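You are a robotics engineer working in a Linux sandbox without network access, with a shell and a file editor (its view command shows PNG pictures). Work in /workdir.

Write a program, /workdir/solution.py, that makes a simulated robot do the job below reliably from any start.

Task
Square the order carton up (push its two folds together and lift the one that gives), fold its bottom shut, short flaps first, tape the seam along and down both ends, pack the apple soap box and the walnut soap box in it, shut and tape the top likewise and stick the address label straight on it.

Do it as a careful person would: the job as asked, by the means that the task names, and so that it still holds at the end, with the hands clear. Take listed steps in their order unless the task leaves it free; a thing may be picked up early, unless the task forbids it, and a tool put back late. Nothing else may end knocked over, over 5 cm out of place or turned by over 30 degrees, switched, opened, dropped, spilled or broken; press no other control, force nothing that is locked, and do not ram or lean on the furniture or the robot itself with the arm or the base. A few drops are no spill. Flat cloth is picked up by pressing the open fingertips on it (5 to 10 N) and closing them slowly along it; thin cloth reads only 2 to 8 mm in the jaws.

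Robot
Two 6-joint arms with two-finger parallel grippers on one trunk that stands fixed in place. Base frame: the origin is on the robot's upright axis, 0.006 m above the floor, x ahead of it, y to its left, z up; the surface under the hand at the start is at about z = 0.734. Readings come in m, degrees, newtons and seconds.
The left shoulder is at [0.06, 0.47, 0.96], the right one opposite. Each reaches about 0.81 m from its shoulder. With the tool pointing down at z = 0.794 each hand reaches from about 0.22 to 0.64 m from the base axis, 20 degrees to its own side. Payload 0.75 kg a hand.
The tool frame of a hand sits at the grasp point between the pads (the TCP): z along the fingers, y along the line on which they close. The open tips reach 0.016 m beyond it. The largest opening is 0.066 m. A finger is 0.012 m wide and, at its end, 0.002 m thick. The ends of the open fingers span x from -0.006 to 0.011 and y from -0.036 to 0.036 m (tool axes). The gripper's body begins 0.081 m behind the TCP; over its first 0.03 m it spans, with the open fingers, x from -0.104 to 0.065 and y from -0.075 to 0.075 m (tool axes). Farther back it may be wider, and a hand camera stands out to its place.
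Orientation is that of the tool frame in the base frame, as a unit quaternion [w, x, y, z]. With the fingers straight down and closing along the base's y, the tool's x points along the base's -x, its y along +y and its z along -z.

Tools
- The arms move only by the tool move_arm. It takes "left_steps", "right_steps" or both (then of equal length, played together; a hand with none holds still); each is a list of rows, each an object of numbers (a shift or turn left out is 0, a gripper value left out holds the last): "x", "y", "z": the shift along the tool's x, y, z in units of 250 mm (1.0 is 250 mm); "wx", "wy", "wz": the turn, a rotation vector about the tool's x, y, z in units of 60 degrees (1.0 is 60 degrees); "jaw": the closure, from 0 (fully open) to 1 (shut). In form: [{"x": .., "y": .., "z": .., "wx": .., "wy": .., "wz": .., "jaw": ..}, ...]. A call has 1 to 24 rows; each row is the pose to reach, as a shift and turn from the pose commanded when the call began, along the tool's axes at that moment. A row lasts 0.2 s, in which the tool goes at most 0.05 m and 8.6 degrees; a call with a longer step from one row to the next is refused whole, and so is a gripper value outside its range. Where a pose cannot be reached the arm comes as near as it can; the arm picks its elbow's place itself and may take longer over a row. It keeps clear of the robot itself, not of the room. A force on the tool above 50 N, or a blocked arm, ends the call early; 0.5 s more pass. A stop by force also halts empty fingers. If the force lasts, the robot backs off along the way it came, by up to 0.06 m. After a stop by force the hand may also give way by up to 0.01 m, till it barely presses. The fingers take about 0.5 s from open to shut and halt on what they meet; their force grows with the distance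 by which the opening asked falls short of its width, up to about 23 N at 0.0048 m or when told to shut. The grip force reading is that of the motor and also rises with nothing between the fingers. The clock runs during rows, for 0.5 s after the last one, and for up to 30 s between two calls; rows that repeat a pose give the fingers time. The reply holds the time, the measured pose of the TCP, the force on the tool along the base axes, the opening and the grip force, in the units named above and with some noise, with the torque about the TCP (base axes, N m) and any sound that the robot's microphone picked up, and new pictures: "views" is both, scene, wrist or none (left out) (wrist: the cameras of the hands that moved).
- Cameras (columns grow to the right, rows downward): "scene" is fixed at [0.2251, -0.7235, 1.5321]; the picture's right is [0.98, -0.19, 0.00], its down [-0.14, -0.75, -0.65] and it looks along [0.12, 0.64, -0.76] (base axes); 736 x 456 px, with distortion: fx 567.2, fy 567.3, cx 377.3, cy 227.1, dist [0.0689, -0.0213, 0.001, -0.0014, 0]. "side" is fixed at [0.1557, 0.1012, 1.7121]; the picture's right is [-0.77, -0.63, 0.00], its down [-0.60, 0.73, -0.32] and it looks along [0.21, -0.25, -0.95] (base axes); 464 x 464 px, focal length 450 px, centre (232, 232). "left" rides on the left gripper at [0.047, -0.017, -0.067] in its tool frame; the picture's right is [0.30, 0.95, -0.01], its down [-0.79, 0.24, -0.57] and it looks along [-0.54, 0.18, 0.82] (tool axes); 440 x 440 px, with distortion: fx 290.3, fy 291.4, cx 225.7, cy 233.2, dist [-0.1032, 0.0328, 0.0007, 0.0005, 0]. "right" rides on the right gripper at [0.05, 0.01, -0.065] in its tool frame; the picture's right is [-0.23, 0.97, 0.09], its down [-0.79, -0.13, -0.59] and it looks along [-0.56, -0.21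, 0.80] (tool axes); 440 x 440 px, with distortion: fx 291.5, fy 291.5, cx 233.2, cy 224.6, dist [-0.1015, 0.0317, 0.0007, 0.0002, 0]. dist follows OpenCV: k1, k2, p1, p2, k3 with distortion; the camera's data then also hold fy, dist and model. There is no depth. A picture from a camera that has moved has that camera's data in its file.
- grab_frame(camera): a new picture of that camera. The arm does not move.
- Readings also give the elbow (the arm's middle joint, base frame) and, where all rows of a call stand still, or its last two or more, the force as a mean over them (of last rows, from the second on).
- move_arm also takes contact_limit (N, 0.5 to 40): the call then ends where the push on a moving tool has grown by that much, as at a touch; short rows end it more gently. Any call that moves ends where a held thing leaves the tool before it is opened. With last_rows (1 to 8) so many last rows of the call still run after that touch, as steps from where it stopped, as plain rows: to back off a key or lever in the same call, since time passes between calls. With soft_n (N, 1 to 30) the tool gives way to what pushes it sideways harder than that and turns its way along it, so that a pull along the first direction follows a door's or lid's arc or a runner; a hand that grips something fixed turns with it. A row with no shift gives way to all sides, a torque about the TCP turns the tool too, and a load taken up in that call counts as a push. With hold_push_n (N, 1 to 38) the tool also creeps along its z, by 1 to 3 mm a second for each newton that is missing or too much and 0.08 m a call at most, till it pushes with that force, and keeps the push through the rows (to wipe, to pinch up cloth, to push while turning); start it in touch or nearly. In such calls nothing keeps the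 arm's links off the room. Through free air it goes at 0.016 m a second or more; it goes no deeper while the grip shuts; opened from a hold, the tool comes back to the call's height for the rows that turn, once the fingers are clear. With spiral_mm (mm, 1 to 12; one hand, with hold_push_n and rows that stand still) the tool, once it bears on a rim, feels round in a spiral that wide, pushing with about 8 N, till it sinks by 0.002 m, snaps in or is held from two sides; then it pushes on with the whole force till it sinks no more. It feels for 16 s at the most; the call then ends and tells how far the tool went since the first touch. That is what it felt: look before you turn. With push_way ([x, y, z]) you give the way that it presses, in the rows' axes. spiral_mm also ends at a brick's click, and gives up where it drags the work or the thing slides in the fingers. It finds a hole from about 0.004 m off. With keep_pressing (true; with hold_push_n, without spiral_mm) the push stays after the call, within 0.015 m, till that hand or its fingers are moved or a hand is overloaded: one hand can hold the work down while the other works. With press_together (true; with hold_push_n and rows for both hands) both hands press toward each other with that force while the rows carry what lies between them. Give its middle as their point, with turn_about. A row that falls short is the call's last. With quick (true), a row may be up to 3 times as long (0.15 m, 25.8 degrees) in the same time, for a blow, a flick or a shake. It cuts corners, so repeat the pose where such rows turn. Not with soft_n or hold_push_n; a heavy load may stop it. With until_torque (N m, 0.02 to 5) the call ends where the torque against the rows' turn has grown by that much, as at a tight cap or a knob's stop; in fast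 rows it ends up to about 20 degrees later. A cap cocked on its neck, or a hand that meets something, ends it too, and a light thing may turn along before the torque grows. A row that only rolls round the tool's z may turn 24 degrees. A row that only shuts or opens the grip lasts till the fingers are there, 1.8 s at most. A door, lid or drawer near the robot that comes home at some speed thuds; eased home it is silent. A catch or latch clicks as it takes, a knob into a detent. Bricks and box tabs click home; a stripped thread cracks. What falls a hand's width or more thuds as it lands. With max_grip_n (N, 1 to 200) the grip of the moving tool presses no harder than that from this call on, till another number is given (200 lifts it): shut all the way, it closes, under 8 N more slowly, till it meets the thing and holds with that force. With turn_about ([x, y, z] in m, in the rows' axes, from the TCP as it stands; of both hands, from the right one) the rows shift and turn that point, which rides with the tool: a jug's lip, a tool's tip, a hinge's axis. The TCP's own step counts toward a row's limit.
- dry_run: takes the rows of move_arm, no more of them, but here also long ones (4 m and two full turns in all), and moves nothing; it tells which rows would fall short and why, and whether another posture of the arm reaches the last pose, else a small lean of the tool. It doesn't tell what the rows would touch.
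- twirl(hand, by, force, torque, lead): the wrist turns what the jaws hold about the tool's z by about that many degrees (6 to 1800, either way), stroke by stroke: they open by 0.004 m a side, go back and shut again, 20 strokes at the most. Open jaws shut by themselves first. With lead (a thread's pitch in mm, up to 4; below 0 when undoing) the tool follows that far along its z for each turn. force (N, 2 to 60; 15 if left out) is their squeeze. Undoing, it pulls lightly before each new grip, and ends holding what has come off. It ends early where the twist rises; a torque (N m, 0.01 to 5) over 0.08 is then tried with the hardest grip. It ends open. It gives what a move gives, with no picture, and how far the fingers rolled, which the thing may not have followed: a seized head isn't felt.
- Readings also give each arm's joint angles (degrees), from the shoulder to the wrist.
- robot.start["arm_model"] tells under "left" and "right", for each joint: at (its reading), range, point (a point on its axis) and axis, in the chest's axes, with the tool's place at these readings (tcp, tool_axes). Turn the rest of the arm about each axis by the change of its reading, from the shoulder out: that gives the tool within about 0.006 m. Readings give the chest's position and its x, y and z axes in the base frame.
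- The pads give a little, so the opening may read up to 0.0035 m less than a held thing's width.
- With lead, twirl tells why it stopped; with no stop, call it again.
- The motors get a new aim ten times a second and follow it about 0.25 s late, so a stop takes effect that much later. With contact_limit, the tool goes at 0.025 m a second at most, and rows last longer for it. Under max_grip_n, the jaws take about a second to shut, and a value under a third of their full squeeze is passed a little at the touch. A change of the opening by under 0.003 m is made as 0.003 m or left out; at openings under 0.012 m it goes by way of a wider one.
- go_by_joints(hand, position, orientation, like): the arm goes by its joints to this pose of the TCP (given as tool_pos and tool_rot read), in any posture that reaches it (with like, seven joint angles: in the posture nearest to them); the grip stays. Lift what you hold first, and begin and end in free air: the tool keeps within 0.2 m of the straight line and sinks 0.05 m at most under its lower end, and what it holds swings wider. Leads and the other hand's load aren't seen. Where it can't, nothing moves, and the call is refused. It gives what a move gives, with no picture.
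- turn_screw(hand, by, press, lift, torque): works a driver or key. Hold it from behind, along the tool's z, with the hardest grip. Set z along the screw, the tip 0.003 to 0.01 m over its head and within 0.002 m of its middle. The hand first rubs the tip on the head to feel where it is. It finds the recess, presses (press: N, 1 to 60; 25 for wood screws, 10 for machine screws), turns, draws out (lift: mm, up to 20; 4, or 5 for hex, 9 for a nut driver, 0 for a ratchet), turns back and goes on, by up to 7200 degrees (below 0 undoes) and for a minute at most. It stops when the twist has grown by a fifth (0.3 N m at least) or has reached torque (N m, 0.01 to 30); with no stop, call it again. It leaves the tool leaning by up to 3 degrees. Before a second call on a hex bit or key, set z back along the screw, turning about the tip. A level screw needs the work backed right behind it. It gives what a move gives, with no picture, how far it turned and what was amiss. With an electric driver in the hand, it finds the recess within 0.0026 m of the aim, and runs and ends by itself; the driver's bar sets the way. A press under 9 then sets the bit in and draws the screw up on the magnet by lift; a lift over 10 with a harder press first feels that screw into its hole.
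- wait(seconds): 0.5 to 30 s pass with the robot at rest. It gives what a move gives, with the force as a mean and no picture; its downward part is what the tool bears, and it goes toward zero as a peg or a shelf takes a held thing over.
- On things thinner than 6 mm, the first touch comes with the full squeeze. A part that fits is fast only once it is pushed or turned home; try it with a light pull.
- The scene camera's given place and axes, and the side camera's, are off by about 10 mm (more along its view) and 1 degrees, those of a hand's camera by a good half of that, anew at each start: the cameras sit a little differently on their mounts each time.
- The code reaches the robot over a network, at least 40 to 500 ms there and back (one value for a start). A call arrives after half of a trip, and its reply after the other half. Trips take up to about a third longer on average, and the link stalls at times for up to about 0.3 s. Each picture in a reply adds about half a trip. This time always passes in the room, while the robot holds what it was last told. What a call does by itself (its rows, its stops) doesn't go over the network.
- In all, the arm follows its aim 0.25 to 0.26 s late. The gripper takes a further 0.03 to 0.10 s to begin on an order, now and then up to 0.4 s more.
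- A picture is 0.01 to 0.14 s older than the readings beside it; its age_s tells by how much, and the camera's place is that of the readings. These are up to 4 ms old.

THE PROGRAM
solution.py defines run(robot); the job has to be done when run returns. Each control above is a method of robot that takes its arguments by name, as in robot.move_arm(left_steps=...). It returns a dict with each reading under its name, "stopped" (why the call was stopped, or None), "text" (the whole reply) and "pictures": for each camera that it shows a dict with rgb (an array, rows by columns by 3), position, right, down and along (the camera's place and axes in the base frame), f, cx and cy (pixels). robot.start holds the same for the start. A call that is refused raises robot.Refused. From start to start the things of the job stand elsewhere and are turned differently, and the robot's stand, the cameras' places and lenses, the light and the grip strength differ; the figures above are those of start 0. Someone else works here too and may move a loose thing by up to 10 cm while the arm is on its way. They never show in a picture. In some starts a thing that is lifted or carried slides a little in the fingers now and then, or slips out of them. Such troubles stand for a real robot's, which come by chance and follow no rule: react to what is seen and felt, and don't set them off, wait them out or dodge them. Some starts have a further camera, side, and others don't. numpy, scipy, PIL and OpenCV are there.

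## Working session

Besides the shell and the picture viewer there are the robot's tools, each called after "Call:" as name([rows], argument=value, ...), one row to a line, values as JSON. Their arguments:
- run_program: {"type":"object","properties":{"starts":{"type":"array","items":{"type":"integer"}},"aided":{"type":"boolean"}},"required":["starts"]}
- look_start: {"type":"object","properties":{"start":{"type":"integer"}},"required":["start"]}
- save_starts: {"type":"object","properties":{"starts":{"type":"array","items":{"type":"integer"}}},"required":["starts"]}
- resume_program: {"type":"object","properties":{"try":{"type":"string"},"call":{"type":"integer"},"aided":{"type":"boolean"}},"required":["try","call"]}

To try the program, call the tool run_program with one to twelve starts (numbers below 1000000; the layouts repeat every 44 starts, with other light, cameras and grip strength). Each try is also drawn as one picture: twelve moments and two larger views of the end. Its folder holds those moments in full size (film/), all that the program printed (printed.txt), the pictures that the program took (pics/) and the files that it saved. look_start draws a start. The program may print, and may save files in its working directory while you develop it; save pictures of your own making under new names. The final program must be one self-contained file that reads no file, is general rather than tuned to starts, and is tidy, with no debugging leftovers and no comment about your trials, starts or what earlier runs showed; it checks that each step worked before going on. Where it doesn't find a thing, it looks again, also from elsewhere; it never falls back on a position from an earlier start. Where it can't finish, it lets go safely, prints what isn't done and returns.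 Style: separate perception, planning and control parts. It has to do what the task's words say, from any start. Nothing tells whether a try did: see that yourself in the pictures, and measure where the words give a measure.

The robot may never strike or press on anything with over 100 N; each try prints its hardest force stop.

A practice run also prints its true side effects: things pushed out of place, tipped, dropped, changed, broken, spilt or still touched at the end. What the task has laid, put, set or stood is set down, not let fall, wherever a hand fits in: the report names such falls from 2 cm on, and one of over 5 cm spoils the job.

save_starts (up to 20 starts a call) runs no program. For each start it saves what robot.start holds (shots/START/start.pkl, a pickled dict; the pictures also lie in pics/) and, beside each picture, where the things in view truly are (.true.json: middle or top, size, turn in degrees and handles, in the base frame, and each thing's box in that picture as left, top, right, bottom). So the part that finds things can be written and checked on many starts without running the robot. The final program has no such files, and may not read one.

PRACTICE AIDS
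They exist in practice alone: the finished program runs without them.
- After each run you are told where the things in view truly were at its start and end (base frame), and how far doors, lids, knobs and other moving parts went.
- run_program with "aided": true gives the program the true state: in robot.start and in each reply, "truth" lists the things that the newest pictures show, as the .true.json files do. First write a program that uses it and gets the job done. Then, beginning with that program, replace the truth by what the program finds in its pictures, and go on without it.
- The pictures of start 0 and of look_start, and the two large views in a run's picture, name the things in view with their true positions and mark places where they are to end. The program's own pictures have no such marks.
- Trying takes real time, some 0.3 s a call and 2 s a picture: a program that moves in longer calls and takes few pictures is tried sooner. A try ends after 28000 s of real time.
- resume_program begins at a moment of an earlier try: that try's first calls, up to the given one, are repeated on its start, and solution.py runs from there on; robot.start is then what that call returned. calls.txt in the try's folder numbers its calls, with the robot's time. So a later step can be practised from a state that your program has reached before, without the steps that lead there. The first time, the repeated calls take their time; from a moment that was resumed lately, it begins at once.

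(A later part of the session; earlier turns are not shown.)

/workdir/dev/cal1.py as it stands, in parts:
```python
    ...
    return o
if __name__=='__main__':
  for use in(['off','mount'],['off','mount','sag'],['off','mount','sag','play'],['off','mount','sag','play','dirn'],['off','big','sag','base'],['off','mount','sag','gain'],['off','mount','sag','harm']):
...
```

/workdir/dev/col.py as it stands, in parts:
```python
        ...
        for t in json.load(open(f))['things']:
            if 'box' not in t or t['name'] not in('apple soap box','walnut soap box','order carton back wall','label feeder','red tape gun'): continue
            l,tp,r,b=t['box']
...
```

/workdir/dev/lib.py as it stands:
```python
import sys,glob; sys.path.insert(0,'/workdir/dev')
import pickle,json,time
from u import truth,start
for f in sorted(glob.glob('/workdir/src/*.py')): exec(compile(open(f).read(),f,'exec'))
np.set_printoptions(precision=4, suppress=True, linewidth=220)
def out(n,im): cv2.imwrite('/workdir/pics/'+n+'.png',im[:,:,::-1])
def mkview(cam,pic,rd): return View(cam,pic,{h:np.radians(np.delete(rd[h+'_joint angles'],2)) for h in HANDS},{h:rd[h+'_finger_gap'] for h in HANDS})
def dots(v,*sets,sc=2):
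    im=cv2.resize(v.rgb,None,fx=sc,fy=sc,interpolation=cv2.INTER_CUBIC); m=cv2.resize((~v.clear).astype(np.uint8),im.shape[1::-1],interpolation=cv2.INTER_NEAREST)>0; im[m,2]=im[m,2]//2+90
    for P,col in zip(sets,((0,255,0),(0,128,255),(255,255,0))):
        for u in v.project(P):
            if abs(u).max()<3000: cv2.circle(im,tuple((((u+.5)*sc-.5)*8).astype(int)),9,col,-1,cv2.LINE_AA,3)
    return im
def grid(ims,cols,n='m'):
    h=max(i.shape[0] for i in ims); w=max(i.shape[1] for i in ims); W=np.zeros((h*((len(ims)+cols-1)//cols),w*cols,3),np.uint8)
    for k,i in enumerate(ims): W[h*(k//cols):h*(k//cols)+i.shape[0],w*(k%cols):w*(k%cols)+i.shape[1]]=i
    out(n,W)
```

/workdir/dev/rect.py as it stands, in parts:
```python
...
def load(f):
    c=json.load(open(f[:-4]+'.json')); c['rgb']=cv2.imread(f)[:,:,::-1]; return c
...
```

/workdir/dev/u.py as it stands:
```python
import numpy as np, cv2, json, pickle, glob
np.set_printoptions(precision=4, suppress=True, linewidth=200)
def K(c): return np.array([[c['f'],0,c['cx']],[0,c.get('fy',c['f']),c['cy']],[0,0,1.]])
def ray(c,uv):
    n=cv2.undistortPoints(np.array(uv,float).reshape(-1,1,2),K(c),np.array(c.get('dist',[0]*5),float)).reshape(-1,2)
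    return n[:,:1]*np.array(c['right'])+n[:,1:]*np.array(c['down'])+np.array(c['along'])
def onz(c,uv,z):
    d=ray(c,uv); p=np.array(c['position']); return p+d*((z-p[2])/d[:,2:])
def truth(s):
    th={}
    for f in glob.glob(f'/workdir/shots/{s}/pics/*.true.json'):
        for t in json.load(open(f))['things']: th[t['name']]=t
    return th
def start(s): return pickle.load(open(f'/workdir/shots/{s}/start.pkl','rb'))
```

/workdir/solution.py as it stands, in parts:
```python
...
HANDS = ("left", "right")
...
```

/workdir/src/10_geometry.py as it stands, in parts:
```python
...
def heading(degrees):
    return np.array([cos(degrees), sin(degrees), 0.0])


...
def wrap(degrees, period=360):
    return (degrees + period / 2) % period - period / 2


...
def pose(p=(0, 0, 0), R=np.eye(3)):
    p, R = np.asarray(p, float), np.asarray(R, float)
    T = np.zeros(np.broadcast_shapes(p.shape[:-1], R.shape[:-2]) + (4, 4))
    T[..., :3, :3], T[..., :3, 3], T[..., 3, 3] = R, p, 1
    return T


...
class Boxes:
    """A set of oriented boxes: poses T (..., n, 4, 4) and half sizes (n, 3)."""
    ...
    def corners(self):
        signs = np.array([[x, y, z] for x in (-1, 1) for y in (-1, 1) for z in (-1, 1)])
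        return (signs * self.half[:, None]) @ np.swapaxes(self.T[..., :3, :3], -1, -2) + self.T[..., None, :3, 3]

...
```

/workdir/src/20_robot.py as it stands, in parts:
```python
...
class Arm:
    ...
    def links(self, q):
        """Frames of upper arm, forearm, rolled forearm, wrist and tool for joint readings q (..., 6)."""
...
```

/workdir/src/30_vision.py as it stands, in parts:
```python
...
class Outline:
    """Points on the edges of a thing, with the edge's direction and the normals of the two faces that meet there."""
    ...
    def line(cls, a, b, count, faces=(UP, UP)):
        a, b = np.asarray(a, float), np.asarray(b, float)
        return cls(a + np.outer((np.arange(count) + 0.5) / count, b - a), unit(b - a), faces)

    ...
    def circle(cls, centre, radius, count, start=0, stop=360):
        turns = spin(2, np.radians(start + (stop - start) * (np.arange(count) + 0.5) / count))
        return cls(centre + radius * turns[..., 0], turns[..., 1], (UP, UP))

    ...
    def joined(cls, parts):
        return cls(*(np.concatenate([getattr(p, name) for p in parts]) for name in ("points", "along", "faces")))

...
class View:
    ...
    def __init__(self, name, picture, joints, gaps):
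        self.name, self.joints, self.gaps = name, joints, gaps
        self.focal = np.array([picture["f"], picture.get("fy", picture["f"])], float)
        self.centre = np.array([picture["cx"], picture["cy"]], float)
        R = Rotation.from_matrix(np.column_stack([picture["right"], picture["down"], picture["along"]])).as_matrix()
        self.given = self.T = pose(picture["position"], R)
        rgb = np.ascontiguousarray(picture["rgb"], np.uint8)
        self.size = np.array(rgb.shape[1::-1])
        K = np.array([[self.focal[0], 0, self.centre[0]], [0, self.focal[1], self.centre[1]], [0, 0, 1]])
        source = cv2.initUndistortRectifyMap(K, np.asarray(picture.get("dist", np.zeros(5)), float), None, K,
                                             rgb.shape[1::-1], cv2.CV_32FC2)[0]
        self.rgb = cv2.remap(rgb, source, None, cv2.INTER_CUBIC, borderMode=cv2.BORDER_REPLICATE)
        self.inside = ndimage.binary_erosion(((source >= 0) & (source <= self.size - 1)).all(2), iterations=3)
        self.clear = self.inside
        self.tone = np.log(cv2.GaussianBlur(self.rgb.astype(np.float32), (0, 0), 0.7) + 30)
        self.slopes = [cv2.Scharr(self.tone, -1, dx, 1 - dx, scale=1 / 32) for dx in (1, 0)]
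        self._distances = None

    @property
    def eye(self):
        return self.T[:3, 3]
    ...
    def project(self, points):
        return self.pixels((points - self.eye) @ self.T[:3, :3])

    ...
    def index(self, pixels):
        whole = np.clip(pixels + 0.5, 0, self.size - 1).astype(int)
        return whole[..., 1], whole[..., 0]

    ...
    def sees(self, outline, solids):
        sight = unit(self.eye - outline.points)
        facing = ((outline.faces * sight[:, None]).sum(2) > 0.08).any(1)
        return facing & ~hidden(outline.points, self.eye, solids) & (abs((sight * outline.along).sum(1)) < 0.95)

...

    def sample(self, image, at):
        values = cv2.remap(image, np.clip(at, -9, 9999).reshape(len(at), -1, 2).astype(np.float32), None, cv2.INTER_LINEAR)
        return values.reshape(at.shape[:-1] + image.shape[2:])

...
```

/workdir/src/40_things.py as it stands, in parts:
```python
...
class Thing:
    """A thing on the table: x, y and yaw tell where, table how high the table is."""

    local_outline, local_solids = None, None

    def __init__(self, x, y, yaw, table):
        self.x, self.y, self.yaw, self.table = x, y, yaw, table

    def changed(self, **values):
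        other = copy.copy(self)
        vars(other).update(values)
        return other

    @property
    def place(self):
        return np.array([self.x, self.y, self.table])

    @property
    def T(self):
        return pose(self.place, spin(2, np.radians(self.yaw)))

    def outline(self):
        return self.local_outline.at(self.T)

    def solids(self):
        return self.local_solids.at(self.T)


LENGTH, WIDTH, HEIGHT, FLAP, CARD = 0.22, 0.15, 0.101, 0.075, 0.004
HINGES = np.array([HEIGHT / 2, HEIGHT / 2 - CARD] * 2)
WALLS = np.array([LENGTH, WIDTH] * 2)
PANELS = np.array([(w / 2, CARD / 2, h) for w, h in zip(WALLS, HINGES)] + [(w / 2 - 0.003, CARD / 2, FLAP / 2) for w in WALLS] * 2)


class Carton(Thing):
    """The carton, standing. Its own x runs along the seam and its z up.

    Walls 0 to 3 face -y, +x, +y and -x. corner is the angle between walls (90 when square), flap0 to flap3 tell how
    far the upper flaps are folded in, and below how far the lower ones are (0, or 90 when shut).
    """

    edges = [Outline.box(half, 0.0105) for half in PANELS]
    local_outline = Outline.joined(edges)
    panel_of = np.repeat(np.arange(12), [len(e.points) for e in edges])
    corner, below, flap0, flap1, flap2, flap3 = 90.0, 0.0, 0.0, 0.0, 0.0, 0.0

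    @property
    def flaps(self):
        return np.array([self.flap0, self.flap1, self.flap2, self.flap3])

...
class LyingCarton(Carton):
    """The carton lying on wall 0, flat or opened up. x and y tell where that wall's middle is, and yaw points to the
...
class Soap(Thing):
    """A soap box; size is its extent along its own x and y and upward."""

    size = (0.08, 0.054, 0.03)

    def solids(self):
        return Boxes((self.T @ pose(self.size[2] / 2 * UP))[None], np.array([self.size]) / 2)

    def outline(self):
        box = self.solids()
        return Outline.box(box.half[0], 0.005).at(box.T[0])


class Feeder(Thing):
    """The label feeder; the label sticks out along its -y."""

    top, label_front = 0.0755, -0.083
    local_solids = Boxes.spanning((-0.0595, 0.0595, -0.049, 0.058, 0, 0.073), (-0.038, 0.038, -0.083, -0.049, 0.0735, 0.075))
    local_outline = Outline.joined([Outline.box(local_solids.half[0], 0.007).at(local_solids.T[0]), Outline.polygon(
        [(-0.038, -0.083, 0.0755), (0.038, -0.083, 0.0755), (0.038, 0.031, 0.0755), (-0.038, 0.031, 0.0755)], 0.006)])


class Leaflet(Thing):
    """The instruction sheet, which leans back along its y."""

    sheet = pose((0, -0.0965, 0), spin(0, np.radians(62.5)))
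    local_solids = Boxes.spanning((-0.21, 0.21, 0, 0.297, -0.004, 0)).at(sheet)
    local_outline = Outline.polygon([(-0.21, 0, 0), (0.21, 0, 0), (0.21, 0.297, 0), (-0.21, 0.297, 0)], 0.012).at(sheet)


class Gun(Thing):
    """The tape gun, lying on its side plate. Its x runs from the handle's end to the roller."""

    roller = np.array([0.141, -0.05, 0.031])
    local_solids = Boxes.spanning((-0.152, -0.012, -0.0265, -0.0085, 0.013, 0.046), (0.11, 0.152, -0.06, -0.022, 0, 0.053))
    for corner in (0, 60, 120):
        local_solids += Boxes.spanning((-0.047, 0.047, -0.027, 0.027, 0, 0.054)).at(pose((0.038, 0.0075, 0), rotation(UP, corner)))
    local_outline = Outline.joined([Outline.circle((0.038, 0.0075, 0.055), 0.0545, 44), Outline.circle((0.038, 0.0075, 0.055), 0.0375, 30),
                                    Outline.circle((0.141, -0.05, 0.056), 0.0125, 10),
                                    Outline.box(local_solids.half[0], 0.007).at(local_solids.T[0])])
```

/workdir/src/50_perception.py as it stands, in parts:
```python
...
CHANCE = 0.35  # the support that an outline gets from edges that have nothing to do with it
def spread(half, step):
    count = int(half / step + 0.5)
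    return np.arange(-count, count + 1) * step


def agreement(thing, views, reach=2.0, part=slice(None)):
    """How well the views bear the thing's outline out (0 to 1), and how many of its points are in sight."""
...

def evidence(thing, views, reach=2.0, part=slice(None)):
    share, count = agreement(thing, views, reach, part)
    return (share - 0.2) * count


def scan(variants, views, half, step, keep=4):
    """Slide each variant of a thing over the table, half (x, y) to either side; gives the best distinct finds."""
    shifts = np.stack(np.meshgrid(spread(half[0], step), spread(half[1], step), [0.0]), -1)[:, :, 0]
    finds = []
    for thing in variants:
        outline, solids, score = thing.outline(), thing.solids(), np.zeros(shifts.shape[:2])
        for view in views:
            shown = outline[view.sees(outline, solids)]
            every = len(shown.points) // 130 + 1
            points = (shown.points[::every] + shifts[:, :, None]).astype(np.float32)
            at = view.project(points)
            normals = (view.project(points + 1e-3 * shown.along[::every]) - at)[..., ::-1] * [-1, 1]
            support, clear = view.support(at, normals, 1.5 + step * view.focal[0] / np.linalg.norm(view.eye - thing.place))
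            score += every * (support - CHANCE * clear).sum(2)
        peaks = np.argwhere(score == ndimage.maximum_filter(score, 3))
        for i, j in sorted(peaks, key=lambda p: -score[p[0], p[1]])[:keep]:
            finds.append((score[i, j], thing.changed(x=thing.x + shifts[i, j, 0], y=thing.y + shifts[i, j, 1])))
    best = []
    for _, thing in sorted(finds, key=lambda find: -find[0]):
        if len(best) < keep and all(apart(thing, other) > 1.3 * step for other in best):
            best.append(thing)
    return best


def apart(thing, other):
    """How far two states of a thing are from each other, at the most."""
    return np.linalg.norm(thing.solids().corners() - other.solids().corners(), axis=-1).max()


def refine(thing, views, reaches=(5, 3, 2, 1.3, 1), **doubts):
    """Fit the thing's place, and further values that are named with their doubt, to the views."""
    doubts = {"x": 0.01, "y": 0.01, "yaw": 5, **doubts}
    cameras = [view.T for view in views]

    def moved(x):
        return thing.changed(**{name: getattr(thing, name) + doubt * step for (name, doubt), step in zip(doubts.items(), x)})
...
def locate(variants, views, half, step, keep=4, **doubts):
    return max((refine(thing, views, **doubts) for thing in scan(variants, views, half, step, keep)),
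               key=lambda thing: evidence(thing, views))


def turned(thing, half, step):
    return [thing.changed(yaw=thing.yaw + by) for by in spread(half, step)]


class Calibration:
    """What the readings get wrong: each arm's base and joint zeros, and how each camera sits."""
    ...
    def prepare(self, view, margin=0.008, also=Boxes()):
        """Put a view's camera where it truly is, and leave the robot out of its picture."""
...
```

View /workdir/start0/pics/000_scene.png

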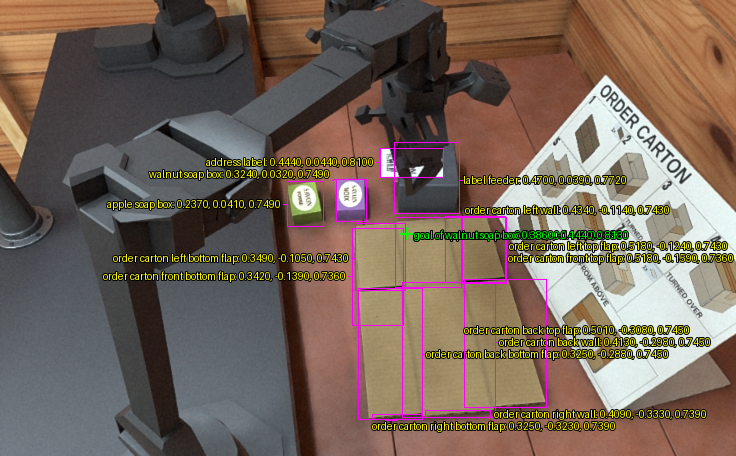

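```bash
cd /workdir/dev && cat > t1.py <<'E'
from lib import *
P=np.array([start(s)['pictures']['scene']['position']+start(s)['pictures']['scene']['along'] for s in range(40)]); print(P.min(0),P.max(0))
S=[s for s in range(40) if 'side' in start(s)['pictures']]; print(len(S)); 
for s in S: print(s,np.array(start(s)['pictures']['side']['position']).round(2),end='; ')
print({start(s)['pictures'][c]['rgb'].shape for s in range(40) for c in('scene','left')})
print([round(start(s)['pictures']['scene']['f']) for s in range(40)])
grid([cv2.resize(start(s)['pictures']['scene']['rgb'],(490,304),interpolation=cv2.INTER_AREA) for s in(1,2,5,7,9,12,16,19,22,26,34,39)],3)
E
python t1.py
```

```text
[ 0.1166 -0.5733  0.6888] [0.5609 0.1384 1.4059]
40
0 [0.16 0.1  1.71]; 1 [ 0.26 -0.21  1.81]; 2 [0.39 0.2  2.16]; 3 [0.51 0.22 1.8 ]; 4 [0.13 0.1  1.76]; 5 [ 0.01 -0.03  2.12]; 6 [-0.14 -0.19  2.05]; 7 [0.17 0.02 1.73]; 8 [0.54 0.2  1.79]; 9 [0.14 0.06 1.76]; 10 [ 0.24 -0.    1.76]; 11 [0.06 0.25 1.71]; 12 [ 0.06 -0.17  1.76]; 13 [ 0.34 -0.01  1.74]; 14 [ 0.08 -0.13  1.76]; 15 [0.24 0.14 1.76]; 16 [ 0.15 -0.    1.77]; 17 [0.11 0.27 2.04]; 18 [-0.06 -0.    2.07]; 19 [-0.02 -0.05  2.08]; 20 [-0.06 -0.33  2.09]; 21 [0.12 0.09 1.75]; 22 [ 0.73 -0.02  1.74]; 23 [0.04 0.07 2.08]; 24 [ 0.09 -0.11  1.78]; 25 [ 0.09 -0.43  2.09]; 26 [0.27 0.01 2.16]; 27 [ 0.06 -0.05  2.09]; 28 [ 0.29 -0.15  1.8 ]; 29 [ 0.07 -1.11  1.53]; 30 [ 0.29 -0.01  1.72]; 31 [ 0.12 -0.12  1.7 ]; 32 [ 0.06 -0.08  1.72]; 33 [0.22 0.   1.82]; 34 [ 0.01 -0.13  1.71]; 35 [-0.1  -0.13  2.08]; 36 [ 0.22 -0.22  1.75]; 37 [ 0.26 -0.33  1.71]; 38 [0.02 0.1  2.01]; 39 [0.25 0.16 1.76]; {(456, 736, 3), (440, 440, 3)}
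[567, 419, 471, 471, 607, 466, 505, 470, 471, 480, 450, 487, 607, 613, 483, 536, 626, 601, 487, 583, 455, 520, 619, 495, 472, 469, 613, 602, 496, 456, 475, 564, 439, 504, 478, 549, 613, 619, 438, 440]
```

View /workdir/pics/m.png

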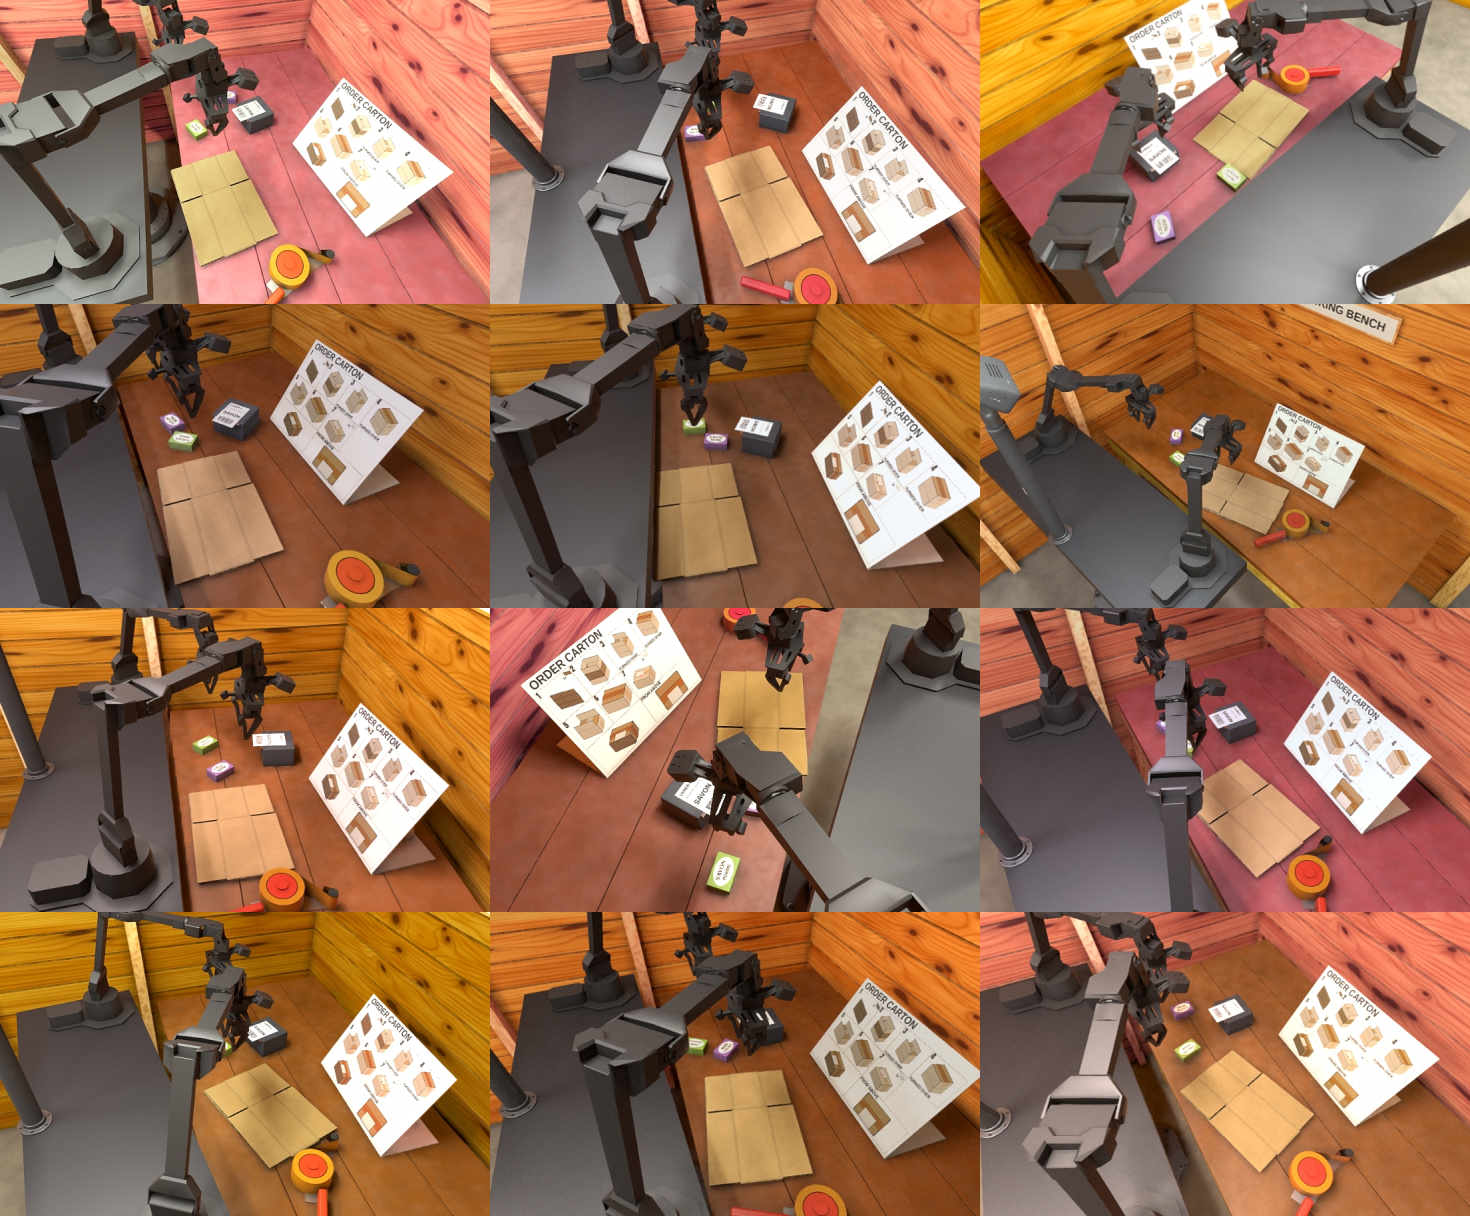

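```bash
cd /workdir && python - <<'E'
import re
def sub(f,a,b):
    s=open(f).read(); assert s.count(a)==1,(f,a,s.count(a)); open(f,'w').write(s.replace(a,b))
V='src/30_vision.py'; T='src/40_things.py'; P='src/50_perception.py'
sub(V,"        self._distances = None\n\n    @property\n    def eye","        self._distances, self._tints = None, {}\n\n    @property\n    def eye")
sub(V,"    def sample(self, image, at):",'''    def likeness(self, points, tint):
        """How well the colour at each point fits the tint, from 0 to 1, and whether it is in sight.

        A tint gives ranges for log(green / red), log(blue / green) and log(green).
        """
        if tint not in self._tints:
            red, green, blue = np.log(cv2.GaussianBlur(self.rgb.astype(np.float32), (0, 0), 1) + 15).transpose(2, 0, 1)
            beyond = [np.maximum(low - value, value - high) for value, (low, high) in zip((green - red, blue - green, green), tint)]
            self._tints[tint] = np.clip(0.8 - np.max(beyond, 0) / 0.12, 0, 1).astype(np.float16)
        at = self.index(self.project(points))
        return self._tints[tint][at] * self.clear[at], self.clear[at]

    def sample(self, image, at):''')
sub(T,'''    local_outline, local_solids = None, None
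''','''    local_outline, local_solids, tint = None, None, None
''')
sub(T,'''        return self.local_solids.at(self.T)

''','''        return self.local_solids.at(self.T)

    def patches(self):
        """Points at which the thing shows its tint."""
        solids = self.solids()
        return np.concatenate([Boxes(solids.T, solids.half * part).corners() for part in (0.85, 0.65)]).reshape(-1, 3)

''')
sub(T,'''    edges = [Outline.box''','''    tint = (-0.36, -0.08), (-0.62, -0.16), (3.9, 9)
    edges = [Outline.box''')
sub(T,'''    size = (0.08, 0.054, 0.03)
''','''    tints = {"apple": ((-0.07, 0.35), (-1.0, -0.3), (3.9, 9)), "walnut": ((-0.42, -0.14), (0.17, 0.6), (3.5, 9))}
    size = (0.08, 0.054, 0.03)
''')
sub(T,'''    top, label_front''','''    tint = (-0.15, 0.12), (-0.1, 0.18), (0, 4.6)
    top, label_front''')
sub(T,'''    sheet = pose(''','''    tint = (-0.12, 0.1), (-0.15, 0.12), (4.9, 9)
    sheet = pose(''')
sub(T,'''    roller = np.array''','''    tint = (-3, -0.88), (-0.9, 0.3), (0, 9)
    roller = np.array''')
open(T,'a').write('''
    def patches(self):
        """On the red handle and the red hub."""
        return Outline.joined([Outline.line((-0.145, -0.0175, 0.035), (-0.05, -0.0175, 0.035), 8),
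                               Outline.circle((0.038, 0.0075, 0.055), 0.022, 8)]).at(self.T).points
''')
s=open(P).read()
a=s.index('def evidence'); b=s.index('def apart')
s=s[:a]+'''def evidence(thing, views, reach=2.0, part=slice(None)):
    share, count = agreement(thing, views, reach, part)
    return (share - 0.2) * count


def resemblance(thing, views):
    """How much of the thing shows its tint in the views, from 0 to 1."""
    alike, clear = np.sum([view.likeness(thing.patches(), thing.tint) for view in views], (0, 2))
    return alike / max(clear, 1)


def scan(variants, views, half, step, keep=4):
    """Slide each variant of a thing over the table, half (x, y) to either side; gives the best distinct finds."""
    everywhere = np.stack(np.meshgrid(spread(half[0], step), spread(half[1], step), [0.0]), -1).reshape(-1, 1, 3)
    finds = []
    for thing in variants:
        outline, solids, patches = thing.outline(), thing.solids(), thing.patches()
        colour = 0
        for view in views:
            alike, clear = view.likeness(patches[::len(patches) // 40 + 1] + everywhere, thing.tint)
            colour = colour + (alike - CHANCE * clear).mean(1)
        likely = np.argsort(-colour)[:400]
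        shifts, score = everywhere[likely], 0.6 * colour[likely]
        for view in views:
            shown = outline[view.sees(outline, solids)]
            shown = shown[::len(shown.points) // 130 + 1]
            points = (shown.points + shifts).astype(np.float32)
            at = view.project(points)
            normals = (view.project(points + 1e-3 * shown.along) - at)[..., ::-1] * [-1, 1]
            support, clear = view.support(at, normals, 1.5 + step * view.focal[0] / np.linalg.norm(view.eye - thing.place))
            score += (support - CHANCE * clear).sum(1) / max(len(shown.points), 1)
        for _ in range(keep):
            shift = shifts[score.argmax(), 0]
            finds.append((score.max(), thing.changed(x=thing.x + shift[0], y=thing.y + shift[1])))
            score[np.linalg.norm(shifts[:, 0] - shift, axis=1) < 1.5 * step] = -9
    best = []
    for _, thing in sorted(finds, key=lambda find: -find[0]):
        if len(best) < keep and all(apart(thing, other) > 1.3 * step for other in best):
            best.append(thing)
    return best


'''+s[b:]
s=s.replace("key=lambda thing: evidence(thing, views))\n\n\ndef turned","key=lambda thing: evidence(thing, views) * (0.2 + resemblance(thing, views)))\n\n\ndef turned")
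open(P,'w').write(s)
E
cat > dev/sub.py <<'E'
def sub(f,a,b):
    import glob
    f=glob.glob('/workdir/src/%s*'%f)[0] if str(f).isdigit() else f
    s=open(f).read(); assert s.count(a)==1,(f,a,s.count(a)); open(f,'w').write(s.replace(a,b))
def cut(f,a,b,new):
    "replace from marker a up to (not incl.) marker b"
    import glob
    f=glob.glob('/workdir/src/%s*'%f)[0] if str(f).isdigit() else f
    s=open(f).read(); assert s.count(a)==1,(f,a,s.count(a)); i=s.index(a); j=len(s) if b is None else s.index(b,i+1); open(f,'w').write(s[:i]+new+s[j:])
E
cd dev && cat > find1.py <<'E'
from lib import *
from multiprocessing import Pool
cv2.setNumThreads(1)
def one(s):
    st=start(s); T=truth(s); t0=time.time(); cal=Calibration(st['pictures'])
    F=[cal.prepare(mkview(c,st['pictures'][c],st),.02) for c in sys.argv[1].split(',')]; z=T['apple soap box']['centre'][2]-.015; o=f'{s:2d}'
    def rep(n,t,per=360):
        g=T.get(n); 
        if g is None: return ' | none'
        d=np.hypot(t.x-g['centre'][0],t.y-g['centre'][1]); return ' | %s%3.0f %4.0f %.2f %.2f'%('*' if d>.04 else ' ',d*1e3,wrap(t.yaw-g['yaw'],per),agreement(t,F)[0],resemblance(t,F))
    box=locate(turned(LyingCarton(.39,-.13,-90,.74),35,3.5),F[:1],(.2,.26),.012,table=.01); o+=rep('order carton',box); z=box.table
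    o+=rep([k for k in T if 'leaf' in k][0] if any('leaf' in k for k in T) else '',locate(turned(Leaflet(.75,-.15,-90,z),40,5),F,(.2,.4),.015,3))
    o+=rep('label feeder',locate(turned(Feeder(.52,.15,-90,z),60,8),F,(.25,.35),.009,3))
    o+=rep('red tape gun',locate(turned(Gun(.46,-.55,10,z),70,7),F,(.2,.2),.009,3))
    for n,t in Soap.tints.items(): o+=rep(n+' soap box',locate(turned(Soap(.45,.1,0,z).changed(tint=t),84,12),F,(.3,.45),.007,3),180)
    return o+' %.1fs'%(time.time()-t0)
if __name__=='__main__':
    for r in Pool(2).imap(one,range(40)): print(r)
E
OMP_NUM_THREADS=1 OPENBLAS_NUM_THREADS=1 python find1.py scene
```

```text
 0 |   15   -0 0.48 0.99 | none |   23    1 0.82 1.00 | none | * 43  -89 0.80 1.00 |   25    1 0.78 0.74 2.0s
 1 |   14   -1 0.83 0.99 | none |    6    0 0.68 0.18 | none | *256  -16 0.40 0.53 | *208  -34 0.46 0.00 2.0s
 2 |    7   -1 0.66 1.00 | none |   12   90 0.31 0.56 | none | *418   -9 0.54 0.00 | *270    7 0.54 0.00 1.9s
 3 |   24    1 0.71 0.99 | none |   20    0 0.72 0.37 | none | *618  -11 0.51 0.00 | *170  -22 0.75 0.00 1.8s
 4 |   27    1 0.38 0.96 | none | none | none | * 50   85 0.61 0.83 |   35    2 0.74 0.62 1.8s
 5 |    7   -1 0.88 1.00 | *181   -6 0.44 0.60 |   24   -2 0.50 0.28 |   10   -2 0.77 1.00 |    7   -2 0.78 0.56 |    8   -0 0.78 0.78 1.8s
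 6 |   16    1 0.54 0.99 | none |   15    2 0.74 0.47 | none |   17    1 0.74 0.83 |   17    0 0.77 0.91 1.8s
 7 |   31    2 0.52 1.00 | none |   33    0 0.47 0.36 | none |   36   -0 0.66 0.72 | * 42    0 0.68 0.85 1.8s
 8 |   25    1 0.62 1.00 | none | none | none | *179   34 0.56 0.00 | *408   88 0.56 0.00 1.8s
 9 |   12   -0 0.65 0.96 | none |   12   -1 0.53 0.35 | none |   19    1 0.58 0.00 |   11    0 0.79 0.71 1.8s
10 |   15   -1 0.67 0.97 | none |    3    1 0.55 0.17 | none |   11   -1 0.72 0.63 |   13    0 0.64 0.71 1.8s
11 |    7   -1 0.68 1.00 | none |   29    3 0.32 0.24 | none | *142  -30 0.75 0.00 | *202   84 0.79 0.00 1.9s
12 |   34    0 0.83 1.00 |   34   -1 0.67 0.63 | *431  -26 0.63 0.92 |   33    1 0.72 0.54 | *574  -90 0.47 0.00 | * 55    0 0.82 0.41 1.8s
13 |   24   -2 0.75 0.98 | none | *281  -38 0.35 0.00 | none | *487   68 0.52 0.00 |   16    3 0.70 0.66 1.8s
14 |   17   -0 0.84 1.00 | none | none | none | *426   56 0.85 0.00 | * 97   -4 0.46 0.00 1.8s
15 |    0    1 0.48 0.99 | none |    5   -0 0.76 1.00 | none |    6   -1 0.80 0.87 |    4   -2 0.69 0.75 1.7s
16 |   29   -1 0.46 0.98 | none | * 55   -2 0.36 0.41 | none | * 43   -1 0.79 0.60 |   30   -1 0.51 0.44 1.8s
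17 |   16    1 0.82 1.00 | none | none | none | *278   54 1.00 0.00 | *289   85 1.00 0.00 1.8s
18 |   14    2 0.88 1.00 | none | *348  -25 0.74 0.00 | none |    9    1 0.87 0.71 |   20  -84 0.84 1.00 1.8s
19 | *165    5 0.42 0.87 |   11    1 0.38 0.68 | * 43    1 0.80 0.00 | none |   14    1 0.79 0.89 | *275   -4 0.67 0.00 1.7s
20 |    5   -0 0.83 1.00 | * 63   -3 0.43 0.73 | *228   13 0.22 0.00 |    7    6 0.56 0.94 |    2    3 0.73 1.00 | *115  -18 0.00 0.00 1.8s
21 | * 43    2 0.66 0.99 | * 67    8 0.25 0.80 | *183   12 0.33 0.50 | * 47   -2 0.66 0.82 | * 41   -1 0.71 0.62 | * 40   -1 0.64 0.51 1.7s
22 |   14    1 0.87 1.00 | none |   14    1 0.77 0.39 | none | *134  -50 0.85 0.00 | *178   69 0.85 0.00 1.8s
23 |    8    1 0.38 0.97 | none |   17    2 0.74 0.82 | none |   19   -0 0.72 0.79 |   21    0 0.67 0.71 1.8s
24 |   16    2 0.71 1.00 | none | none | none |   14   -2 0.72 0.70 |   14   -3 0.66 0.56 1.8s
25 |   15   -0 0.85 1.00 | none |   19    1 0.74 0.31 | none | *385  -74 0.63 0.00 |   15    2 0.73 0.74 1.8s
26 | none | none |   25   -0 0.85 0.57 | none | *145  -10 0.00 0.00 | * 95  -70 0.00 0.00 1.7s
27 |   10   -1 0.65 1.00 | *157   38 0.26 0.99 | *195    6 0.36 0.00 |   14    0 0.70 1.00 |    5   -0 0.88 0.75 |    3   -1 0.77 0.88 1.8s
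28 |   12    0 0.71 1.00 | none | none | none |    9    2 0.78 0.95 |   10    1 0.74 0.70 1.8s
29 | none | none | *385  -69 0.00 0.00 | none |   38   -1 0.76 0.95 |   35    0 0.76 0.74 1.7s
30 |    7    0 0.74 0.96 | none | none | none | *146  -60 0.91 0.00 |   11   -2 0.80 0.47 1.8s
31 |    5   -1 0.65 1.00 | none | none | none |    4   -0 0.81 1.00 |    3    1 0.82 0.75 1.8s
32 |   17   -1 0.69 1.00 | none |   10    1 0.87 0.38 | none |   10    2 0.77 0.69 |   14   -0 0.63 0.76 1.8s
33 |   12   -0 0.82 1.00 | none | none | none | *184   65 0.37 0.00 |   10    1 0.69 0.63 1.8s
34 |   20    0 0.72 1.00 | none | none | none | *133  -84 0.44 0.00 |   27    1 0.75 0.92 1.8s
35 |   25   -1 0.83 0.92 | none | *272   19 0.60 0.00 | none |   22   -0 0.79 0.88 | *277    0 0.75 0.00 1.8s
36 |   20    1 0.68 1.00 | none | * 45  -28 0.34 0.27 | none |   19   -1 0.61 0.82 |   22   -1 0.46 0.37 1.8s
37 |   15   -0 0.84 0.99 | none | *112  -58 0.49 0.00 | none |   32  -88 0.73 1.00 |   16   -1 0.76 0.54 1.7s
38 |   20    4 0.55 0.99 | none | none | none | *275    7 0.93 0.00 | *324  -53 0.93 0.00 1.8s
39 |    1   -1 0.79 1.00 | none | *261   -9 0.69 0.00 | none |    2    0 0.78 0.60 |    2   -2 0.75 0.61 1.7s
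```

```bash
cd /workdir/dev && cat > lag.py <<'E'
from lib import *
def grav(q):
    F=Arm('right').links(q); r=lambda P:np.hypot(P[...,0]-.06,P[...,1]+.47)
    d=heading(np.degrees(q[0])); e,w,t=[(F[i,:3,3]-[.06,-.47,.96])@d for i in(1,2,4)]; h=w+.4*(t-w)
    return np.array([.8*.65*e+.75*(e+.55*(w-e))+.9*h, .75*.55*(w-e)+.9*(h-e)])*9.8
for s in(3,5,7):
    L=pickle.load(open(f'/workdir/runs/041_start{s}/log.pkl','rb'))
    for h in HANDS:
        E=[e for e in L if 'Q' in e and e['cam']==h]; sg=1 if h=='right' else -1
        q=np.array([e['Q'][-1] for e in E]); d=np.array([e['Q'][-1]-e['Q'][max(-4,-len(e['Q']))] for e in E]); r=np.array([np.radians(np.delete(e['read'][h+'_joint angles'],2)) for e in E])
        lag=np.degrees(r-q); G=np.array([grav(x) for x in q]); S=np.clip(np.degrees(d)/1,-1,1); o=f'{s} {h[0]}'
        for j in range(6):
            A=np.c_[G[:,j-1] if j in(1,2) else np.ones(len(q)),-S[:,j]]; c=np.linalg.lstsq(A,lag[:,j],rcond=None)[0]; o+=' | %5.2f %4.2f (%.2f)'%(*c,np.std(lag[:,j]-A@c))
        print(o)
        if s==3:
            for j in (1,2):
              for sg in(1,-1): k=np.argsort(G[:,j-1]); k=k[S[k,j]*sg>.9]; print('   ',j,sg,' '.join('%.1f:%.1f'%(G[i,j-1],lag[i,j]) for i in k))
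E
python lag.py
```

```text
3 l | -0.02 0.16 (0.12) |  0.15 0.95 (0.39) |  0.10 0.60 (0.41) | -0.01 0.36 (0.29) |  0.10 0.34 (0.27) | -0.10 0.31 (0.31)
    1 1 7.4:0.5 7.5:0.8 9.3:0.4 9.6:0.1 9.9:0.3 10.0:0.2
    1 -1 5.1:1.5 6.5:1.3 6.5:1.8 8.4:2.5 8.4:2.5
    2 1 3.3:-0.2 3.7:-0.4 3.9:-0.5 4.0:-0.0 4.1:-0.1 4.2:-0.1 4.2:-0.7 4.3:0.5
    2 -1 3.9:0.1 4.0:0.9 4.0:1.3 4.0:0.6 4.0:1.3 4.2:1.9
3 r | -0.02 0.09 (0.10) |  0.16 0.67 (0.23) |  0.05 0.41 (0.28) | -0.11 0.37 (0.25) |  0.03 0.26 (0.24) | -0.12 0.22 (0.22)
    1 1 3.6:0.2 4.5:0.1 6.8:0.6 7.2:0.8 7.6:0.2 8.0:0.5 8.4:0.5 8.9:0.4 9.7:0.9
    1 -1 3.5:1.2 4.5:1.2 6.1:1.6 7.5:1.8 7.8:2.4
    2 1 2.6:-0.0 3.3:-0.4 3.4:0.0 3.5:-0.2 3.6:-0.1 4.2:0.1
    2 -1 3.2:0.5 3.5:0.8 3.5:0.5 3.6:1.0 3.7:0.7 3.8:0.2 3.8:0.7 3.8:0.6 3.9:0.5
5 l | -0.02 0.09 (0.09) |  0.16 0.95 (0.27) |  0.06 0.40 (0.38) | -0.01 0.33 (0.42) |  0.03 0.13 (0.23) |  0.07 0.31 (0.45)
5 r |  0.09 0.19 (0.25) |  0.14 0.71 (0.32) |  0.08 0.50 (0.42) | -0.02 0.34 (0.18) | -0.12 0.25 (0.21) |  0.05 0.21 (0.27)
7 l | -0.00 0.04 (0.15) |  0.16 0.84 (0.30) |  0.08 0.38 (0.47) | -0.03 0.50 (0.32) |  0.02 0.21 (0.20) | -0.11 0.22 (0.37)
7 r | -0.02 0.12 (0.15) |  0.15 0.61 (0.28) |  0.11 0.50 (0.28) | -0.05 0.38 (0.19) | -0.08 0.31 (0.20) | -0.10 0.11 (0.23)
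```

```bash
cd /workdir && head -14 runs/041_start3/calls.txt | cut -c1-150; ls runs/041_start3/pics | head -12; head -4 runs/040_start3/calls.txt | cut -c1-150;  tail -2 runs/040_start3/calls.txt | cut -c1-150; ls runs/040_start3/pics | head -5; grep -h "TEXT" runs/*/printed.txt | sort | uniq -c | sort -rn | head -12 | cut -c1-220; python - <<'E'
import pickle
L=pickle.load(open('/workdir/runs/040_start3/log.pkl','rb'))
for t in L[-1]['truth']: print({k:v for k,v in t.items() if k not in('box',)})
print(L[-1]['read'].keys()); print(L[-1]['pic'].keys())
E
```

```text
1 0.8 s go_by_joints
2 1.6 s go_by_joints
3 5.6 s move_arm
4 10.7 s move_arm
5 10.8 s grab_frame
6 10.9 s grab_frame
7 11.1 s grab_frame
8 11.2 s grab_frame
9 16.0 s move_arm
10 16.1 s grab_frame
11 18.9 s move_arm
12 19.0 s grab_frame
13 21.3 s move_arm
14 21.3 s grab_frame
000_left.json
000_left.png
000_right.json
000_right.png
000_scene.json
000_scene.png
000_side.json
000_side.png
007_scene.json
007_scene.png
008_right.json
008_right.png
1 1.2 s move_arm
2 3.8 s go_by_joints
3 5.8 s go_by_joints
4 6.8 s move_arm
269 330.1 s grab_frame
270 330.2 s grab_frame
313_left.json
313_left.png
314_right.json
314_right.png
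315_scene.json
      3 TEXT stops so far: 1, the hardest at 54 N
      3 TEXT stops so far: 1
      2 TEXT stops so far: 2, the hardest at 69 N
      2 TEXT stops so far: 2, the hardest at 58 N
      2 TEXT stops so far: 1, the hardest at 57 N
      2 TEXT stopped in row 5 (right hand): the force on the tool passed its limit at 54 N (the readings are from after the stop); the commanded pose is now the measured one
      2 TEXT stopped in row 5 (left hand): the held thing left the tool; the commanded pose is now the measured one
      1 TEXT stops so far: 1, the hardest at 69 N
      1 TEXT stopped in row 7 (right hand): the arm was blocked; the commanded pose is now the measured one
      1 TEXT stopped in row 5 (right hand): the arm was blocked; the commanded pose is now the measured one
      1 TEXT stopped in row 4 (right hand): the held thing left the tool; the commanded pose is now the measured one
      1 TEXT stopped in row 4 (right hand): the force on the tool passed its limit at 69 N (the readings are from after the stop); the commanded pose is now the measured one
{'name': 'order carton', 'centre': [0.284, -0.17, 0.864], 'size': [0.22, 0.101, 0.004], 'yaw': -58.0, 'tilt': 91, 'foot_top_z': [0.813, 0.915]}
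{'name': 'apple soap box', 'centre': [0.366, 0.352, 0.752], 'size': [0.08, 0.054, 0.03], 'yaw': -157.0, 'tilt': 0, 'foot_top_z': [0.737, 0.767]}
{'name': 'order carton inside', 'top': [0.35, -0.129, 0.908], 'size': [0.208, 0.138], 'yaw': -58.0}
{'name': 'walnut soap box', 'centre': [0.364, 0.233, 0.752], 'size': [0.08, 0.054, 0.03], 'yaw': 117.0, 'tilt': 0, 'foot_top_z': [0.737, 0.767]}
{'name': 'address label', 'centre': [0.533, 0.14, 0.813], 'size': [0.076, 0.114, 0.0], 'yaw': -75.0, 'tilt': 0, 'foot_top_z': [0.812, 0.813]}
{'name': 'order carton left bottom flap', 'centre': [0.311, -0.069, 0.908], 'handles': [[0.347, -0.083, 0.907]], 'moves': 'turns', 'axis': [0.87, 0.49, -0.01], 'pivot': [0.293, -0.036, 0.91], 'now': 91.9, 'shut_open': [90.0, 0.0]}
{'name': 'order carton front bottom flap', 'centre': [0.317, -0.149, 0.916], 'handles': [[0.324, -0.103, 0.916]], 'moves': 'turns', 'axis': [-0.53, 0.85, 0.0], 'pivot': [0.285, -0.169, 0.915], 'now': 87.8, 'shut_open': [90.0, 0.0]}
{'name': 'order carton back bottom flap', 'centre': [0.386, -0.113, 0.913], 'handles': [[0.38, -0.159, 0.913]], 'moves': 'turns', 'axis': [0.53, -0.85, 0.0], 'pivot': [0.419, -0.093, 0.913], 'now': 90.3, 'shut_open': [90.0, 0.0]}
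{'name': 'red tape gun', 'centre': [0.441, -0.263, 1.06], 'size': [0.307, 0.125, 0.058], 'yaw': 129.0, 'tilt': 89, 'foot_top_z': [0.897, 1.223], 'handles': [[0.443, -0.262, 1.155]]}
{'name': 'order carton left wall', 'centre': [0.292, -0.037, 0.863], 'moves': 'turns', 'axis': [0.01, 0.01, 1.0], 'pivot': [0.358, -0.001, 0.862], 'now': 87.5, 'shut_open': [90.0, 0.0]}
{'name': 'order carton back wall', 'centre': [0.418, -0.093, 0.862], 'moves': 'turns', 'axis': [0.01, 0.01, 1.0], 'pivot': [0.475, -0.188, 0.862], 'now': 92.5, 'shut_open': [90.0, 0.0]}
{'name': 'order carton right bottom flap', 'centre': [0.392, -0.193, 0.91], 'handles': [[0.356, -0.179, 0.91]], 'moves': 'turns', 'axis': [-0.87, -0.49, 0.01], 'pivot': [0.411, -0.226, 0.91], 'now': 90.3, 'shut_open': [90.0, 0.0]}
{'name': 'order carton left top flap', 'centre': [0.291, -0.037, 0.778], 'handles': [[0.291, -0.037, 0.748]], 'moves': 'turns', 'axis': [-0.87, -0.49, 0.01], 'pivot': [0.292, -0.037, 0.816], 'now': -0.0, 'shut_open': [90.0, 0.0]}
{'name': 'order carton right wall', 'centre': [0.411, -0.226, 0.863], 'moves': 'turns', 'axis': [0.01, 0.01, 1.0], 'pivot': [0.344, -0.262, 0.864], 'now': 87.5, 'shut_open': [90.0, 0.0]}
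{'name': 'order carton front top flap', 'centre': [0.283, -0.171, 0.775], 'handles': [[0.282, -0.171, 0.745]], 'moves': 'turns', 'axis': [0.53, -0.85, 0.0], 'pivot': [0.284, -0.17, 0.813], 'now': -0.9, 'shut_open': [90.0, 0.0]}
{'name': 'order carton right top flap', 'centre': [0.409, -0.227, 0.778], 'handles': [[0.409, -0.227, 0.748]], 'moves': 'turns', 'axis': [0.87, 0.49, -0.01], 'pivot': [0.41, -0.227, 0.816], 'now': 0.3, 'shut_open': [90.0, 0.0]}
dict_keys(['stopped', 'clock', 'left_tool_pos', 'left_tool_rot', 'left_wrist_force', 'left_ft_torque', 'left_finger_gap', 'left_gripper_force', 'left_joint angles', 'left_elbow', 'right_tool_pos', 'right_tool_rot', 'right_wrist_force', 'right_ft_torque', 'right_finger_gap', 'right_gripper_force', 'right_joint angles', 'right_elbow', "right joints allow a turn about the tool's z of", 'chest position', 'chest axes'])
dict_keys(['position', 'right', 'down', 'along', 'f', 'cx', 'cy', 'fy', 'dist', 'model', 'age_s'])
```

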